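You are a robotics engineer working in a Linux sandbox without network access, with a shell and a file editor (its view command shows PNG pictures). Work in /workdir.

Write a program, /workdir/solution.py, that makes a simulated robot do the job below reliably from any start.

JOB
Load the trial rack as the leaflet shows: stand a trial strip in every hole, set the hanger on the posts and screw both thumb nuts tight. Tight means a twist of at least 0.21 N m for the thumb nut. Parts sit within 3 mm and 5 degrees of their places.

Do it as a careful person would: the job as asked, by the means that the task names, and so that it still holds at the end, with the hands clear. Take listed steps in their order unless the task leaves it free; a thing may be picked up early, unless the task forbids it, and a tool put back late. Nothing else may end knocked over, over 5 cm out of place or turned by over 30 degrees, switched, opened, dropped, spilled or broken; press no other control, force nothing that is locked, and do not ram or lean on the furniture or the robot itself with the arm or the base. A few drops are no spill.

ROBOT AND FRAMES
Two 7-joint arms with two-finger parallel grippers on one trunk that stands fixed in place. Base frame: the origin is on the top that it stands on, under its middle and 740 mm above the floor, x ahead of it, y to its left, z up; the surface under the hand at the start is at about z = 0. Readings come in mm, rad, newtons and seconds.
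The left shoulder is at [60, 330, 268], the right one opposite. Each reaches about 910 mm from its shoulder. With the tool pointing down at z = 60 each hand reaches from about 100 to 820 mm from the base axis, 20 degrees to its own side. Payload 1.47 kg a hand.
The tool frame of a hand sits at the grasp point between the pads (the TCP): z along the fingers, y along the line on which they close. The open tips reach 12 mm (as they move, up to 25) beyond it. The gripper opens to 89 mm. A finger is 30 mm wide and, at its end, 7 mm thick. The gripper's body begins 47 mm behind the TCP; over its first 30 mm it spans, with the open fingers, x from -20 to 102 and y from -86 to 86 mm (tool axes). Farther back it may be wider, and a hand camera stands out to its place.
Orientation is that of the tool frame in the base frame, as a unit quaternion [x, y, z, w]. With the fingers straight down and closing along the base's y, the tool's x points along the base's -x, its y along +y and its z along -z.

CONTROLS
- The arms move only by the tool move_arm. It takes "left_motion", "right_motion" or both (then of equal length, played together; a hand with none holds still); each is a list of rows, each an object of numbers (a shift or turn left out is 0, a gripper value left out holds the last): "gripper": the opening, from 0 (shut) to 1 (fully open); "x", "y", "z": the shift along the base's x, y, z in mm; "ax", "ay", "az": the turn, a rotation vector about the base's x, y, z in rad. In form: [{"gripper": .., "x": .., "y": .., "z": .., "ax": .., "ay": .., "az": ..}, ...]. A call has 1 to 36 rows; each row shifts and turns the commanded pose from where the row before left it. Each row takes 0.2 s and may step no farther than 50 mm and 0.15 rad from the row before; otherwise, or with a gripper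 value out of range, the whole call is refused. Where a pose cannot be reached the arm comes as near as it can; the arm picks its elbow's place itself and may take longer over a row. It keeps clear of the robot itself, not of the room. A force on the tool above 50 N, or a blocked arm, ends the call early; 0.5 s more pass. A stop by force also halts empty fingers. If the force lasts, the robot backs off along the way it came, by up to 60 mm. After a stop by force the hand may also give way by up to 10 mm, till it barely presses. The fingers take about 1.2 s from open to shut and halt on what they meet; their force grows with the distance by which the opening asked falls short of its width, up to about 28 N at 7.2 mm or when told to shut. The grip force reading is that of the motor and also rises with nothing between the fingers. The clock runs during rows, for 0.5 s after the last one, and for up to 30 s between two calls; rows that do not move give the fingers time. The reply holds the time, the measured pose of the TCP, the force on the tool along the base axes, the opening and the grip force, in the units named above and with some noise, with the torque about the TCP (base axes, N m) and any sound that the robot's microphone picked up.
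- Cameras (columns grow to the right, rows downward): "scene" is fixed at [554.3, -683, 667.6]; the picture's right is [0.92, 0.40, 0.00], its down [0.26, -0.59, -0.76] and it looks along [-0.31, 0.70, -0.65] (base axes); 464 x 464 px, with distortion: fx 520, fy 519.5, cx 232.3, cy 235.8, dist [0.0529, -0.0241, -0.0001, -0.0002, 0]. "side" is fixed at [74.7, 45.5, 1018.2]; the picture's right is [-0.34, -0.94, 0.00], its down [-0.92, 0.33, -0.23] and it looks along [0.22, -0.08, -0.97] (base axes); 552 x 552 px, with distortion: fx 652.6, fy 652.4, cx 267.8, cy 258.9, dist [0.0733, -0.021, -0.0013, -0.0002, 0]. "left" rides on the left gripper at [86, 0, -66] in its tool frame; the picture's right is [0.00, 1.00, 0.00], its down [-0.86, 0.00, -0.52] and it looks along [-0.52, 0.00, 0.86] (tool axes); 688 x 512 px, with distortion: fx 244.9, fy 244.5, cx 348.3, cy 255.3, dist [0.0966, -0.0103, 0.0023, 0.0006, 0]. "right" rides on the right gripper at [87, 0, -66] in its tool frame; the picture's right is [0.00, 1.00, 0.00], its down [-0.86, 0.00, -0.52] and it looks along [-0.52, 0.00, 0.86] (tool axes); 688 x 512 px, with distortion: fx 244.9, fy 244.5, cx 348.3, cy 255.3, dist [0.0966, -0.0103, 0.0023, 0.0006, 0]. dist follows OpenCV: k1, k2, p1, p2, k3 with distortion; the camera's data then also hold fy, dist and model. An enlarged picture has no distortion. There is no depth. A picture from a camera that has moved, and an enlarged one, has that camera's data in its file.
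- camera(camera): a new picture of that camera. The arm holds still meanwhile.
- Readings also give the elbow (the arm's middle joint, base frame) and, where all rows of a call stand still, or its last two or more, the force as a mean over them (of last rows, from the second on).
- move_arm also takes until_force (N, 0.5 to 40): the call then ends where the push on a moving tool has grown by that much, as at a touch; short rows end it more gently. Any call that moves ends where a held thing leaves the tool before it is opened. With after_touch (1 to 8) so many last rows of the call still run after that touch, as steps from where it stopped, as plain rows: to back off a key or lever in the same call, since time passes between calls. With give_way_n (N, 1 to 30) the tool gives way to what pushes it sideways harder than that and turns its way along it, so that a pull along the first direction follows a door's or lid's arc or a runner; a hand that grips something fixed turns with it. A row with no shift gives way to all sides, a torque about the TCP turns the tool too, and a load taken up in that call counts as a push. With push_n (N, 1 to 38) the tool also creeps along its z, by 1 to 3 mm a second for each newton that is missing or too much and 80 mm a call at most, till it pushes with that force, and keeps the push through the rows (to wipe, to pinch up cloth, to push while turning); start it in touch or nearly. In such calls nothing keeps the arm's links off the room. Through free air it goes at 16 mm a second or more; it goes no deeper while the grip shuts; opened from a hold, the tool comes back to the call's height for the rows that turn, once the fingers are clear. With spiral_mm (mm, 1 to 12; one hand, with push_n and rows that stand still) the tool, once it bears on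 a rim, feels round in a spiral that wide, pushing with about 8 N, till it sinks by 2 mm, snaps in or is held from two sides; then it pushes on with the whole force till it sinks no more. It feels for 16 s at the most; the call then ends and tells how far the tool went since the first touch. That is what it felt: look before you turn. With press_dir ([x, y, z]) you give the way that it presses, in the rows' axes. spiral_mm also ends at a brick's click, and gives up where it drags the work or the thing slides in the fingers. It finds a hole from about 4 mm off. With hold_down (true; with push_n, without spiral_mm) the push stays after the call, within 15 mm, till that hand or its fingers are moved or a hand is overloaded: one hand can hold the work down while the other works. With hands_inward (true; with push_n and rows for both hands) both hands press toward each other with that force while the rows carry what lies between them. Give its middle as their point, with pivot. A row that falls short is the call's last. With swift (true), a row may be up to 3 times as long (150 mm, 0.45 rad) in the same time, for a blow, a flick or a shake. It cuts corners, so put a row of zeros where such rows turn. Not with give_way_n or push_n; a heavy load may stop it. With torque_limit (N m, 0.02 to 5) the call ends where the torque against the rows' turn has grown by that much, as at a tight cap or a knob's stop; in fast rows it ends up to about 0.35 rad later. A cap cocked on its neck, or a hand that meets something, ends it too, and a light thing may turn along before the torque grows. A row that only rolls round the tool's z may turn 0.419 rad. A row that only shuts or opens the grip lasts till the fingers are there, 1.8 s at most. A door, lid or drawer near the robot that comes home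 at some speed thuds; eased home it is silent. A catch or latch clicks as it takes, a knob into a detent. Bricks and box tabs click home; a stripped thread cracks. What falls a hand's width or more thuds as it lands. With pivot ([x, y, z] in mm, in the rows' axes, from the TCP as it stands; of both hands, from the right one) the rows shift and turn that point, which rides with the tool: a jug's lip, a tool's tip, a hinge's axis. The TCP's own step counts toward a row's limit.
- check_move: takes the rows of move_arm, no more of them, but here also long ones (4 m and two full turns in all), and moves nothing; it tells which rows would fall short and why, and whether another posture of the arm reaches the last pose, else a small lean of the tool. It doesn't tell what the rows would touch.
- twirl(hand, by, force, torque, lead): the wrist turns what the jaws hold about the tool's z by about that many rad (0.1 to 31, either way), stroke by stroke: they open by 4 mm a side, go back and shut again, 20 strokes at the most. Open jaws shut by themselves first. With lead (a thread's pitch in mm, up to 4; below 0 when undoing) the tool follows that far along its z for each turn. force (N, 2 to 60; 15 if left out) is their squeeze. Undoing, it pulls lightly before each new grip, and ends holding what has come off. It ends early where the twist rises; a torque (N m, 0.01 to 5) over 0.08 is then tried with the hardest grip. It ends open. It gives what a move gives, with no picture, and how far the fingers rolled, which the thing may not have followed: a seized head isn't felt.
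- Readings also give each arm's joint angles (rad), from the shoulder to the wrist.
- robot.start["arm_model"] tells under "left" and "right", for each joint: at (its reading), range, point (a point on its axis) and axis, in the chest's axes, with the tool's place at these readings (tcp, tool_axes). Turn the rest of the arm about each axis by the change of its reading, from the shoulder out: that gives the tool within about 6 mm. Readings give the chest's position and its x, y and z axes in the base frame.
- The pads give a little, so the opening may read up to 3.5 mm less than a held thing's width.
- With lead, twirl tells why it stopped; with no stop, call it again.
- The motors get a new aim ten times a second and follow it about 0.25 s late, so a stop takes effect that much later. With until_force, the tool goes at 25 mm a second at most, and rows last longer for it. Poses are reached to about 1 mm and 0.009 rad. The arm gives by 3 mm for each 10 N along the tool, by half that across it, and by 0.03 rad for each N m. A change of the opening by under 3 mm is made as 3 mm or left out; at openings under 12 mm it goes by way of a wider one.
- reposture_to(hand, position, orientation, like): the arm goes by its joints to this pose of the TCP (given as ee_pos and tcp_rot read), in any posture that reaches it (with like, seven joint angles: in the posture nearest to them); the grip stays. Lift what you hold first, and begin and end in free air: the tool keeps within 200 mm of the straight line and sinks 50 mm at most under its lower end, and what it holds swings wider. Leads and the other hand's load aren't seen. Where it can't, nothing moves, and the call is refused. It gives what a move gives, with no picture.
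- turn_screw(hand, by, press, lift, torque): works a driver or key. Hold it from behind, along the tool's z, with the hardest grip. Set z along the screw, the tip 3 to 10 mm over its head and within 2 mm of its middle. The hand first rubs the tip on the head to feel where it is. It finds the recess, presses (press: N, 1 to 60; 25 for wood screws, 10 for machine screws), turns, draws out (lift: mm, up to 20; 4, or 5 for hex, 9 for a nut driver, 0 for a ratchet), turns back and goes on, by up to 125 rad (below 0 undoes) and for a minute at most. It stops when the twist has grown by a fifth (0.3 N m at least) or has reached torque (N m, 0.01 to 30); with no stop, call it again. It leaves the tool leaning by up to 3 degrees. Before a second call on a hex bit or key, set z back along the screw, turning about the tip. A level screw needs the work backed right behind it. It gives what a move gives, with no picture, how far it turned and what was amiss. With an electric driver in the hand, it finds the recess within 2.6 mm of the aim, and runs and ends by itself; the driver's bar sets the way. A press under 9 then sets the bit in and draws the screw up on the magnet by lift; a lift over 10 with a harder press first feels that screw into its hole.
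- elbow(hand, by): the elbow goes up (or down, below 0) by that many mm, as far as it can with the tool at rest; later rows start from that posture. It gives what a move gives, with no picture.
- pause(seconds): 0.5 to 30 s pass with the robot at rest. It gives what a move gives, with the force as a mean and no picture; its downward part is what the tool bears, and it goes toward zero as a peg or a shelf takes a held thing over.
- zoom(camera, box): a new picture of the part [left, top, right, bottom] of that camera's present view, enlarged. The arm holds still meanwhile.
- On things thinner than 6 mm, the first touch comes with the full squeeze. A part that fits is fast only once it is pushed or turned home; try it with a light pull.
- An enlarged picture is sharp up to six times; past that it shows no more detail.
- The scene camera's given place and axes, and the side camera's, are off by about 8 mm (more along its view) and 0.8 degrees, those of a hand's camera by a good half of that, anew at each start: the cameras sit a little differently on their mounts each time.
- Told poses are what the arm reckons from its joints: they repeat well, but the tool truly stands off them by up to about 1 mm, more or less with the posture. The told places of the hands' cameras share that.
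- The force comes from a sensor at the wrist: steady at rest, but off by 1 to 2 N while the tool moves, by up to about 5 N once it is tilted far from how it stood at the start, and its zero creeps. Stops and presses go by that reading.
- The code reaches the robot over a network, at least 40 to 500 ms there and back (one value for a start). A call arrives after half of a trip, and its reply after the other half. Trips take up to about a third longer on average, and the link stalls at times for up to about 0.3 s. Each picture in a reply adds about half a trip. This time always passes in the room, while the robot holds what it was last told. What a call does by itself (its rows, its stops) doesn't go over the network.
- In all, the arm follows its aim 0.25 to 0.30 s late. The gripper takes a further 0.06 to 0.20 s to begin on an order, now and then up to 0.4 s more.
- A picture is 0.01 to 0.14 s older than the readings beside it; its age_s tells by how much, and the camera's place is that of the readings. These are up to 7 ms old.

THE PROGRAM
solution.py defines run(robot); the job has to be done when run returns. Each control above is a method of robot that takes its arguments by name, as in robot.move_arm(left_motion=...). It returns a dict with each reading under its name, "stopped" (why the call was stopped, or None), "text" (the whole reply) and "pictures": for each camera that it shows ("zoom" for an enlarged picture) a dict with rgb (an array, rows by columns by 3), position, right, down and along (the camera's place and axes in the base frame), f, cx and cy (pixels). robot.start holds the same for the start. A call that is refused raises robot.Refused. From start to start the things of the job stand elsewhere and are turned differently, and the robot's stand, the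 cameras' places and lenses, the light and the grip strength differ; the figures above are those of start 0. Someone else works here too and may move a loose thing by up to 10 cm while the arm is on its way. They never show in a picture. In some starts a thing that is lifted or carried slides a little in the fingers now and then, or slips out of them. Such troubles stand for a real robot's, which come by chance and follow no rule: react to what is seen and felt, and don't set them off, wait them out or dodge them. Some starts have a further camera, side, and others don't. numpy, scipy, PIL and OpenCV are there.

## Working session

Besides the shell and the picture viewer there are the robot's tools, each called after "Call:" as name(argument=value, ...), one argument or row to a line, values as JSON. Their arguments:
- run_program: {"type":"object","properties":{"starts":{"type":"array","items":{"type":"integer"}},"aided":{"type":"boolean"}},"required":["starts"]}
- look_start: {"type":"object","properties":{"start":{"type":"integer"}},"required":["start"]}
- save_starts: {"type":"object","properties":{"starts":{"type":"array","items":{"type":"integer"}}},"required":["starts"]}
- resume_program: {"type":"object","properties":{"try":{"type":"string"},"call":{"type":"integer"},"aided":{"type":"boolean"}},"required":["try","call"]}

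Start 0 reads:
clock: 0.0
left_ee_pos: [424.8, 183.5, 286.9]
left_tcp_rot: [0.0, 1.0, 0.0, 0.0]
left_ft_force: [0.0, 0.0, 0.0]
left_wrist_torque: [0.0, 0.0, 0.0]
left_opening: 88.8
left_grip_force: 0.0
left_joint angles: [0.679, -0.3, -0.26, 2.168, -0.08, 1.265, -2.69]
left_elbow: [39.1, 364.0, 563.1]
right_ee_pos: [361.2, -150.2, 364.5]
right_tcp_rot: [-0.001, 1.0, -0.001, -0.001]
right_ft_force: [0.0, 0.0, 0.0]
right_wrist_torque: [0.0, 0.0, 0.0]
right_opening: 88.8
right_grip_force: 0.0
right_joint angles: [0.998, -0.454, -0.346, 2.054, -0.15, 1.52, -2.45]
right_elbow: [29.1, -410.0, 553.0]
chest position: [0.0, 0.1, 268.0]
chest axes: [[1.0, -0.0002, 0.0], [0.0002, 1.0, 0.0], [0.0, 0.0, 1.0]]
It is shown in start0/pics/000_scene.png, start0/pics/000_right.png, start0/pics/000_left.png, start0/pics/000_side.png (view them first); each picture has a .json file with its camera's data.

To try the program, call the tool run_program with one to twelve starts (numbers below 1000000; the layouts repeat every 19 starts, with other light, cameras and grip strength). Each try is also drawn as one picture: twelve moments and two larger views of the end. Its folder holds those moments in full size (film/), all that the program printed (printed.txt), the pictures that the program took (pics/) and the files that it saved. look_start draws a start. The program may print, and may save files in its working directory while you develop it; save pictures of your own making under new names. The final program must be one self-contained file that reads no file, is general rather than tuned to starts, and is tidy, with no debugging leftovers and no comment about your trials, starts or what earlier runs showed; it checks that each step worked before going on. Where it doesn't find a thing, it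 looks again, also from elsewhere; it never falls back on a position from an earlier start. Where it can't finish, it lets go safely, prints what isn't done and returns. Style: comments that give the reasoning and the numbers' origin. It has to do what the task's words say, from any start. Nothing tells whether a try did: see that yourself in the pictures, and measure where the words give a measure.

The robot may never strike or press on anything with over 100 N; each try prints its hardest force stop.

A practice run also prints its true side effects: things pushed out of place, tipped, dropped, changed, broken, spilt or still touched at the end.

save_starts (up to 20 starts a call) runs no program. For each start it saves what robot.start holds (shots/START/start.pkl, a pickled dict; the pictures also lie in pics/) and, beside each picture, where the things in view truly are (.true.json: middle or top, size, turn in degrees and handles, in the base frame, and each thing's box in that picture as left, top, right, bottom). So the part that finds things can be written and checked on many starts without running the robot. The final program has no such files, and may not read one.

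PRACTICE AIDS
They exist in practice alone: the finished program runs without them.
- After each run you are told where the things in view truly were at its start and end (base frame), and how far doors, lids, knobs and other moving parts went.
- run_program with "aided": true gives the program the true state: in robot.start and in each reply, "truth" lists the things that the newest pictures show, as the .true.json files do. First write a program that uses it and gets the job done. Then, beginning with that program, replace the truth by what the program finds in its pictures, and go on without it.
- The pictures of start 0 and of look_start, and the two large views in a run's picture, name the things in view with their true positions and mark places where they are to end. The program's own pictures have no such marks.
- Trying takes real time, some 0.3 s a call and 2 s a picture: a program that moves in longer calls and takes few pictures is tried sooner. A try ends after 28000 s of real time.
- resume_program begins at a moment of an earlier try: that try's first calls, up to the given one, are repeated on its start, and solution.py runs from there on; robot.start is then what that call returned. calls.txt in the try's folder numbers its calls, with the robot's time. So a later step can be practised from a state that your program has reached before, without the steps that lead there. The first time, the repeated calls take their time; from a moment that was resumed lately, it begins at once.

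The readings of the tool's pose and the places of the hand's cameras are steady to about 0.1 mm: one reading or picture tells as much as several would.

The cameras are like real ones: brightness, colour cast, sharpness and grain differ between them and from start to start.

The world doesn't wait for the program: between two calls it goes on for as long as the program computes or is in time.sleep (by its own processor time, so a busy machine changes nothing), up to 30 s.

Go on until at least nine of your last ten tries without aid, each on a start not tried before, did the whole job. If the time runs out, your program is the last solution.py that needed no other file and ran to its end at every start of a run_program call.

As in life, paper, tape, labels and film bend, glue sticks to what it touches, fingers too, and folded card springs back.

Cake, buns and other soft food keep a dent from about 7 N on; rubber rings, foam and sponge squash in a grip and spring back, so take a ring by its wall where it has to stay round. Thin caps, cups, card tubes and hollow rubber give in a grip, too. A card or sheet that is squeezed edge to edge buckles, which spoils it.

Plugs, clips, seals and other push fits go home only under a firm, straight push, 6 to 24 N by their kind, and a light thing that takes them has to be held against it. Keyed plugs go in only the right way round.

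```bash
cd /workdir && ls -laR . | head -50 && cat start0/pics/*.json | head -150
```

```text
.:
total 16
drwxr-xr-x  4 agent agent 4096 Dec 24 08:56 .
drwxr-xr-x 22 root  root  4096 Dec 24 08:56 ..
drwxr-xr-x  2 agent agent 4096 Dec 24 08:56 pics
drwxr-xr-x  3 agent agent 4096 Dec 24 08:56 start0

./pics:
total 8
drwxr-xr-x 2 agent agent 4096 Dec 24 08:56 .
drwxr-xr-x 4 agent agent 4096 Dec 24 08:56 ..

./start0:
total 12
drwxr-xr-x 3 agent agent 4096 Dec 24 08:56 .
drwxr-xr-x 4 agent agent 4096 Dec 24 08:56 ..
drwxr-xr-x 2 agent agent 4096 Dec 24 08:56 pics

./start0/pics:
total 1560
drwxr-xr-x 2 agent agent   4096 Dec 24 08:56 .
drwxr-xr-x 3 agent agent   4096 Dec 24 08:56 ..
-rw-r--r-- 1 agent agent    271 Jan  1  1970 000_left.json
-rw-r--r-- 1 agent agent 383625 Jan  1  1970 000_left.png
-rw-r--r-- 1 agent agent    273 Jan  1  1970 000_right.json
-rw-r--r-- 1 agent agent 488728 Jan  1  1970 000_right.png
-rw-r--r-- 1 agent agent    273 Jan  1  1970 000_scene.json
-rw-r--r-- 1 agent agent 314382 Jan  1  1970 000_scene.png
-rw-r--r-- 1 agent agent    274 Jan  1  1970 000_side.json
-rw-r--r-- 1 agent agent 379935 Jan  1  1970 000_side.png
{"position": [337.7, 184.9, 354.1], "right": [0.0021, 1.0, -0.0011], "down": [0.8559, -0.0012, 0.5171], "along": [0.5171, -0.002, -0.8559], "f": 244.9, "cx": 348.3, "cy": 255.3, "fy": 244.5, "dist": [0.0966, -0.0103, 0.0023, 0.0006, 0], "model": "radial", "age_s": 0.042}{"position": [274.9, -149.5, 430.4], "right": [-0.0001, 1.0, -0.0018], "down": [0.8571, 0.0009, 0.5153], "along": [0.5153, -0.0015, -0.8571], "f": 244.9, "cx": 348.3, "cy": 255.3, "fy": 244.5, "dist": [0.0966, -0.0103, 0.0023, 0.0006, 0], "model": "radial", "age_s": 0.033}{"position": [554.3, -683.0, 667.6], "right": [0.9152, 0.403, 0.0], "down": [0.2599, -0.5904, -0.7641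], "along": [-0.3079, 0.6993, -0.645], "f": 520.0, "cx": 232.3, "cy": 235.8, "fy": 519.5, "dist": [0.0529, -0.0241, -0.0001, -0.0002, 0], "model": "radial", "age_s": 0.029}{"position": [74.7, 45.5, 1018.2], "right": [-0.3386, -0.9409, 0.0], "down": [-0.9159, 0.3296, -0.2291], "along": [0.2156, -0.0776, -0.9734], "f": 652.6, "cx": 267.8, "cy": 258.9, "fy": 652.4, "dist": [0.0733, -0.021, -0.0013, -0.0002, 0], "model": "radial", "age_s": 0.032}
```

View /workdir/start0/pics/000_scene.png

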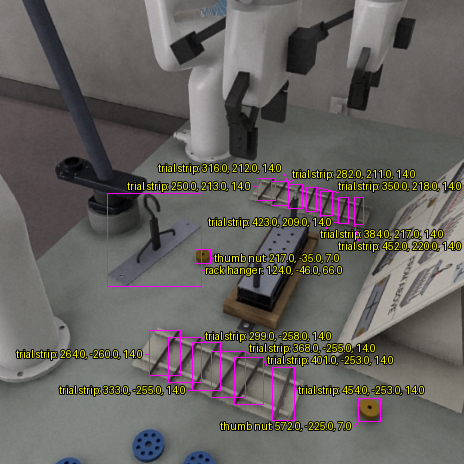

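View /workdir/start0/pics/000_right.png

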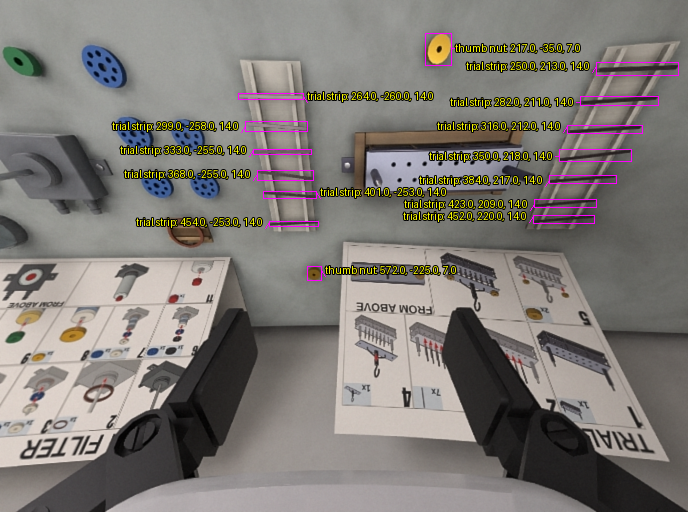

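View /workdir/start0/pics/000_left.png

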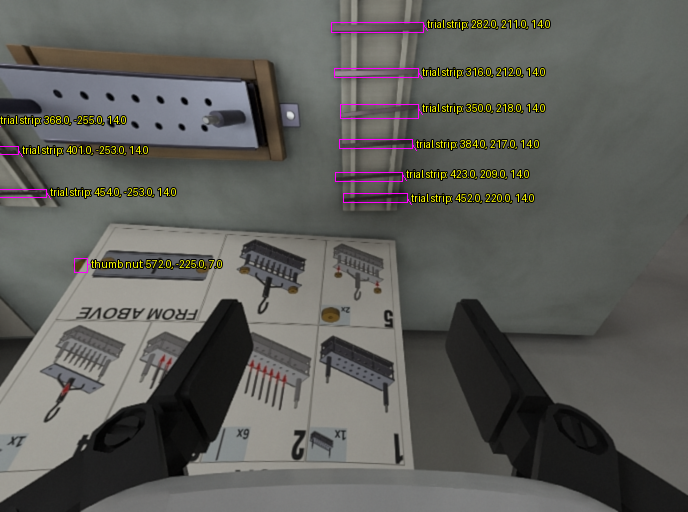

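View /workdir/start0/pics/000_side.png

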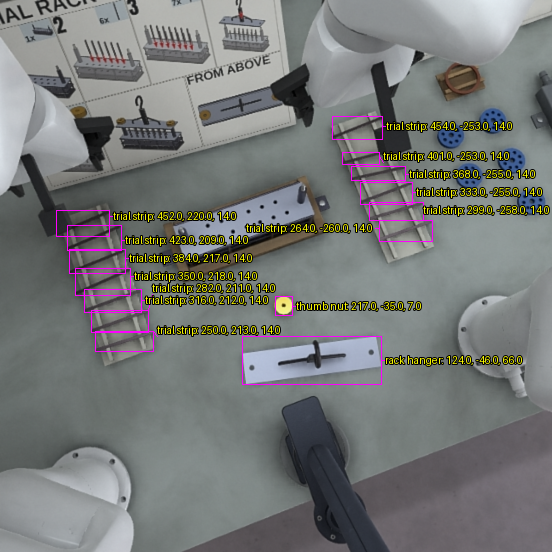

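Call:
save_starts(
  starts=[0,1,2,3,4,5,6,7,8,9,10,11,12,13,14,15,16,17,18],
)

```text
shots/0: start.pkl, pics/000_scene.true.json, pics/000_right.true.json, pics/000_left.true.json, pics/000_side.true.json
shots/1: start.pkl, pics/000_scene.true.json, pics/000_right.true.json, pics/000_left.true.json, pics/000_side.true.json
shots/2: start.pkl, pics/000_scene.true.json, pics/000_right.true.json, pics/000_left.true.json, pics/000_side.true.json
shots/3: start.pkl, pics/000_scene.true.json, pics/000_right.true.json, pics/000_left.true.json, pics/000_side.true.json
shots/4: start.pkl, pics/000_scene.true.json, pics/000_right.true.json, pics/000_left.true.json, pics/000_side.true.json
shots/5: start.pkl, pics/000_scene.true.json, pics/000_right.true.json, pics/000_left.true.json, pics/000_side.true.json
shots/6: start.pkl, pics/000_scene.true.json, pics/000_right.true.json, pics/000_left.true.json, pics/000_side.true.json
shots/7: start.pkl, pics/000_scene.true.json, pics/000_right.true.json, pics/000_left.true.json, pics/000_side.true.json
shots/8: start.pkl, pics/000_scene.true.json, pics/000_right.true.json, pics/000_left.true.json, pics/000_side.true.json
shots/9: start.pkl, pics/000_scene.true.json, pics/000_right.true.json, pics/000_left.true.json, pics/000_side.true.json
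shots/10: start.pkl, pics/000_scene.true.json, pics/000_right.true.json, pics/000_left.true.json, pics/000_side.true.json
shots/11: start.pkl, pics/000_scene.true.json, pics/000_right.true.json, pics/000_left.true.json, pics/000_side.true.json
shots/12: start.pkl, pics/000_scene.true.json, pics/000_right.true.json, pics/000_left.true.json, pics/000_side.true.json
shots/13: start.pkl, pics/000_scene.true.json, pics/000_right.true.json, pics/000_left.true.json, pics/000_side.true.json
shots/14: start.pkl, pics/000_scene.true.json, pics/000_right.true.json, pics/000_left.true.json, pics/000_side.true.json
shots/15: start.pkl, pics/000_scene.true.json, pics/000_right.true.json, pics/000_left.true.json, pics/000_side.true.json
shots/16: start.pkl, pics/000_scene.true.json, pics/000_right.true.json, pics/000_left.true.json, pics/000_side.true.json
shots/17: start.pkl, pics/000_scene.true.json, pics/000_right.true.json, pics/000_left.true.json, pics/000_side.true.json
shots/18: start.pkl, pics/000_scene.true.json, pics/000_right.true.json, pics/000_left.true.json, pics/000_side.true.json
```

```bash
cd /workdir && ls -R shots | head -40; nproc; free -g; python3 -c "import cv2, scipy, numpy; print(cv2.__version__, scipy.__version__, numpy.__version__)"; python3 --version; pip list 2>/dev/null
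```

```text
shots:
0
1
10
11
12
13
14
15
16
17
18
2
3
4
5
6
7
8
9

shots/0:
pics
start.pkl

shots/0/pics:
000_left.json
000_left.png
000_left.true.json
000_right.json
000_right.png
000_right.true.json
000_scene.json
000_scene.png
000_scene.true.json
000_side.json
000_side.png
000_side.true.json

shots/1:
2
               total        used        free      shared  buff/cache   available
Mem:               3           0           3           0           0           3
Swap:              0           0           0
4.12.0 1.16.1 2.3.5
Python 3.13.15
```

```bash
cd /workdir && cat shots/0/pics/000_side.true.json; echo; cat shots/0/pics/000_right.true.json | head -c 1500; echo; python3 -c "
import pickle
d=pickle.load(open('shots/0/start.pkl','rb'))
for k,v in d.items():
    if k=='pictures':
        for c,p in v.items(): print(c,{a:(b if a!='rgb' else b.shape) for a,b in p.items()})
    else: print(k,v)
"
```

```text
{"time_s": 0.0, "things": [{"name": "trial strip", "centre": [250.0, 213.0, 14.0], "size": [90.0, 5.0, 2.0], "yaw": -92.0, "tilt": 0, "foot_top_z": [13.0, 15.0], "box": [95, 331, 153, 351]}, {"name": "trial strip", "centre": [282.0, 211.0, 14.0], "size": [90.0, 5.0, 2.0], "yaw": -90.0, "tilt": 0, "foot_top_z": [13.0, 15.0], "box": [91, 310, 148, 332]}, {"name": "trial strip", "centre": [316.0, 212.0, 14.0], "size": [90.0, 5.0, 2.0], "yaw": -89.0, "tilt": 0, "foot_top_z": [13.0, 15.0], "box": [84, 289, 141, 312]}, {"name": "trial strip", "centre": [350.0, 218.0, 14.0], "size": [90.0, 5.0, 2.0], "yaw": -85.0, "tilt": 0, "foot_top_z": [13.0, 15.0], "box": [75, 268, 130, 295]}, {"name": "trial strip", "centre": [384.0, 217.0, 14.0], "size": [90.0, 5.0, 2.0], "yaw": -87.0, "tilt": 0, "foot_top_z": [13.0, 15.0], "box": [69, 249, 125, 273]}, {"name": "trial strip", "centre":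 [423.0, 209.0, 14.0], "size": [90.0, 5.0, 2.0], "yaw": -86.0, "tilt": 0, "foot_top_z": [13.0, 15.0], "box": [67, 225, 121, 250]}, {"name": "trial strip", "centre": [452.0, 220.0, 14.0], "size": [90.0, 5.0, 2.0], "yaw": -85.0, "tilt": 0, "foot_top_z": [13.0, 15.0], "box": [56, 210, 109, 236]}, {"name": "trial strip", "centre": [264.0, -260.0, 14.0], "size": [90.0, 5.0, 2.0], "yaw": -90.0, "tilt": 0, "foot_top_z": [13.0, 15.0], "box": [379, 220, 432, 241]}, {"name": "trial strip", "centre": [299.0, -258.0, 14.0], "size": [90.0, 5.0, 2.0], "yaw": -93.0, "tilt": 0, "foot_top_z": [13.0, 15.0], "box": [369, 202, 423, 220]}, {"name": "trial strip", "centre": [333.0, -255.0, 14.0], "size": [90.0, 5.0, 2.0], "yaw": -89.0, "tilt": 0, "foot_top_z": [13.0, 15.0], "box": [360, 182, 412, 204]}, {"name": "trial strip", "centre": [368.0, -255.0, 14.0], "size": [90.0, 5.0, 2.0], "yaw": -97.0, "tilt": 0, "foot_top_z": [13.0, 15.0], "box": [351, 166, 405, 180]}, {"name": "trial strip", "centre": [401.0, -253.0, 14.0], "size": [90.0, 5.0, 2.0], "yaw": -95.0, "tilt": 0, "foot_top_z": [13.0, 15.0], "box": [342, 152, 379, 164]}, {"name": "trial strip", "centre": [454.0, -253.0, 14.0], "size": [90.0, 5.0, 2.0], "yaw": -87.0, "tilt": 0, "foot_top_z": [13.0, 15.0], "box": [332, 116, 382, 139]}, {"name": "rack hanger", "centre": [124.0, -46.0, 66.0], "size": [210.0, 48.0, 132.0], "yaw": 77.0, "tilt": 0, "foot_top_z": [0.0, 132.0], "box": [242, 336, 381, 384]}, {"name": "thumb nut", "centre": [217.0, -35.0, 7.0], "size": [28.0, 28.0, 14.0], "yaw": 67.0, "tilt": 0, "foot_top_z": [0.0, 14.0], "box": [275, 296, 292, 315]}, {"name": "thumb nut", "centre": [572.0, -225.0, 7.0], "size": [28.0, 28.0, 14.0], "yaw": -130.0, "tilt": 0, "foot_top_z": [0.0, 14.0]}]}
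{"time_s": 0.0, "things": [{"name": "trial strip", "centre": [250.0, 213.0, 14.0], "size": [90.0, 5.0, 2.0], "yaw": -92.0, "tilt": 0, "foot_top_z": [13.0, 15.0], "box": [596, 62, 678, 75]}, {"name": "trial strip", "centre": [282.0, 211.0, 14.0], "size": [90.0, 5.0, 2.0], "yaw": -90.0, "tilt": 0, "foot_top_z": [13.0, 15.0], "box": [580, 96, 658, 105]}, {"name": "trial strip", "centre": [316.0, 212.0, 14.0], "size": [90.0, 5.0, 2.0], "yaw": -89.0, "tilt": 0, "foot_top_z": [13.0, 15.0], "box": [567, 125, 642, 133]}, {"name": "trial strip", "centre": [350.0, 218.0, 14.0], "size": [90.0, 5.0, 2.0], "yaw": -85.0, "tilt": 0, "foot_top_z": [13.0, 15.0], "box": [559, 149, 631, 161]}, {"name": "trial strip", "centre": [384.0, 217.0, 14.0], "size": [90.0, 5.0, 2.0], "yaw": -87.0, "tilt": 0, "foot_top_z": [13.0, 15.0], "box": [549, 175, 616, 183]}, {"name": "trial strip", "centre": [423.0, 209.0, 14.0], "size": [90.0, 5.0, 2.0], "yaw": -86.0, "tilt": 0, "foot_top_z": [13.0, 15.0], "box": [534, 199, 596, 207]}, {"name": "trial strip", "centre": [452.0, 220.0, 14.0], "size": [90.0, 5.0, 2.0], "yaw": -85.0, "tilt": 0, "foot_top_z": [13.0, 15.0], "box": [533, 215, 594, 223]}, {"name": "trial strip", "centre": [264.0, -260.0, 14.0], "size": [90.0, 5.0, 2.0], "yaw": -90.0, "tilt": 0, "foot_top_z": [13.0, 15.0], "box": [238, 93, 303, 99]}, {"name": "trial strip", "centre": [299.0, -258.0, 14.0], "size": [90.0, 5.0, 2.0], "yaw": -93.0, "tilt": 0, "foot_top_z": [13.0, 15.0], "box": [245, 121, 307
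stopped None
text clock: 0.0
left_ee_pos: [424.8, 183.5, 286.9]
left_tcp_rot: [0.0, 1.0, 0.0, 0.0]
left_ft_force: [0.0, 0.0, 0.0]
left_wrist_torque: [0.0, 0.0, 0.0]
left_opening: 88.8
left_grip_force: 0.0
left_joint angles: [0.679, -0.3, -0.26, 2.168, -0.08, 1.265, -2.69]
left_elbow: [39.1, 364.0, 563.1]
right_ee_pos: [361.2, -150.2, 364.5]
right_tcp_rot: [-0.001, 1.0, -0.001, -0.001]
right_ft_force: [0.0, 0.0, 0.0]
right_wrist_torque: [0.0, 0.0, 0.0]
right_opening: 88.8
right_grip_force: 0.0
right_joint angles: [0.998, -0.454, -0.346, 2.054, -0.15, 1.52, -2.45]
right_elbow: [29.1, -410.0, 553.0]
chest position: [0.0, 0.1, 268.0]
chest axes: [[1.0, -0.0002, 0.0], [0.0002, 1.0, 0.0], [0.0, 0.0, 1.0]]
clock 0.0
left_ee_pos [424.8, 183.5, 286.9]
left_tcp_rot [0.0, 1.0, 0.0, 0.0]
left_ft_force [0.0, 0.0, 0.0]
left_wrist_torque [0.0, 0.0, 0.0]
left_opening 88.8
left_grip_force 0.0
left_joint angles [0.679, -0.3, -0.26, 2.168, -0.08, 1.265, -2.69]
left_elbow [39.1, 364.0, 563.1]
right_ee_pos [361.2, -150.2, 364.5]
right_tcp_rot [-0.001, 1.0, -0.001, -0.001]
right_ft_force [0.0, 0.0, 0.0]
right_wrist_torque [0.0, 0.0, 0.0]
right_opening 88.8
right_grip_force 0.0
right_joint angles [0.998, -0.454, -0.346, 2.054, -0.15, 1.52, -2.45]
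right_elbow [29.1, -410.0, 553.0]
chest position [0.0, 0.1, 268.0]
chest axes [[1.0, -0.0002, 0.0], [0.0002, 1.0, 0.0], [0.0, 0.0, 1.0]]
scene {'position': array([ 554.3, -683. ,  667.6]), 'right': array([0.9152, 0.403 , 0.    ]), 'down': array([ 0.2599, -0.5904, -0.7641]), 'along': array([-0.3079,  0.6993, -0.645 ]), 'f': 520.0, 'cx': 232.3, 'cy': 235.8, 'fy': 519.5, 'dist': array([ 0.0529, -0.0241, -0.0001, -0.0002,  0.    ]), 'model': 'radial', 'age_s': 0.029, 'rgb': (464, 464, 3)}
right {'position': array([ 274.9, -149.5,  430.4]), 'right': array([-1.0e-04,  1.0e+00, -1.8e-03]), 'down': array([0.8571, 0.0009, 0.5153]), 'along': array([ 0.5153, -0.0015, -0.8571]), 'f': 244.9, 'cx': 348.3, 'cy': 255.3, 'fy': 244.5, 'dist': array([ 0.0966, -0.0103,  0.0023,  0.0006,  0.    ]), 'model': 'radial', 'age_s': 0.033, 'rgb': (512, 688, 3)}
left {'position': array([337.7, 184.9, 354.1]), 'right': array([ 0.0021,  1.    , -0.0011]), 'down': array([ 0.8559, -0.0012,  0.5171]), 'along': array([ 0.5171, -0.002 , -0.8559]), 'f': 244.9, 'cx': 348.3, 'cy': 255.3, 'fy': 244.5, 'dist': array([ 0.0966, -0.0103,  0.0023,  0.0006,  0.    ]), 'model': 'radial', 'age_s': 0.042, 'rgb': (512, 688, 3)}
side {'position': array([  74.7,   45.5, 1018.2]), 'right': array([-0.3386, -0.9409,  0.    ]), 'down': array([-0.9159,  0.3296, -0.2291]), 'along': array([ 0.2156, -0.0776, -0.9734]), 'f': 652.6, 'cx': 267.8, 'cy': 258.9, 'fy': 652.4, 'dist': array([ 0.0733, -0.021 , -0.0013, -0.0002,  0.    ]), 'model': 'radial', 'age_s': 0.032, 'rgb': (552, 552, 3)}
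arm_model {'left': {'at': [0.67858, -0.30002, -0.26093, 2.167, -0.08011, 1.26536, -2.6892], 'range': [[-3.05433, 3.05433], [-2.02458, 2.05949], [-3.05433, 3.05433], [-0.05236, 3.15905], [-3.05433, 3.05433], [-1.65806, 3.10669], [-3.05433, 3.05433]], 'point': [[60.0, 330.0, 0.0], [60.0, 330.0, 0.0], [-7.4, 384.4, 279.9], [38.8, 364.5, 294.9], [356.1, 217.0, 265.8], [356.1, 217.0, 265.8], [424.5, 183.7, 168.9]], 'axis': [[0.0, 0.0, -1.0], [0.6277, 0.7785, 0.0], [0.2301, -0.1855, -0.9553], [0.4146, 0.9068, -0.0762], [-0.8577, 0.4174, 0.3002], [0.4376, 0.8992, 0.0001], [-0.0005, 0.0002, 1.0]], 'slides': [False, False, False, False, False, False, False], 'tcp': [424.6, 183.7, 19.1], 'tool_axes': [[-1.0, 0.0005, -0.0005], [0.0005, 1.0, -0.0002], [0.0005, -0.0002, -1.0]]}, 'right': {'at': [0.99798, -0.45413, -0.34592, 2.0546, -0.14957, 1.51983, -2.45027], 'range': [[-3.05433, 3.05433], [-2.02458, 2.05949], [-3.05433, 3.05433], [-0.05236, 3.15905], [-3.05433, 3.05433], [-1.65806, 3.10669], [-3.05433, 3.05433]], 'point': [[60.0, -330.0, 0.0], [60.0, -330.0, 0.0], [-9.7, -438.0, 263.3], [29.3, -410.4, 285.0], [303.0, -198.2, 343.5], [303.0, -198.2, 343.5], [361.4, -149.8, 246.4]], 'axis': [[0.0, 0.0, 1.0], [-0.8404, 0.542, 0.0], [-0.2378, -0.3687, 0.8986], [-0.6255, 0.7659, 0.1487], [0.7684, 0.6378, -0.0526], [-0.6386, 0.7695, 0.0], [-0.0012, -0.0011, -1.0]], 'slides': [False, False, False, False, False, False, False], 'tcp': [361.2, -150.0, 96.6], 'tool_axes': [[-1.0, -0.0015, 0.0012], [-0.0015, 1.0, -0.0011], [-0.0012, -0.0011, -1.0]]}}
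```

```bash
cd /workdir && mkdir -p v && python3 -c "
from PIL import Image
import os
for name,cam,sz in (('side','side',552),('scene','scene',464)):
  for part,rng in enumerate((range(0,9),range(9,19))):
    W=Image.new('RGB',(sz*4,sz*3))
    for i,s in enumerate(rng):
        f=f'shots/{s}/pics/000_{cam}.png'
        if os.path.exists(f): W.paste(Image.open(f).resize((sz,sz)),((i%4)*sz,(i//4)*sz))
    W.save(f'v/{name}{part}.png')
"
```

```text
(no output)
```

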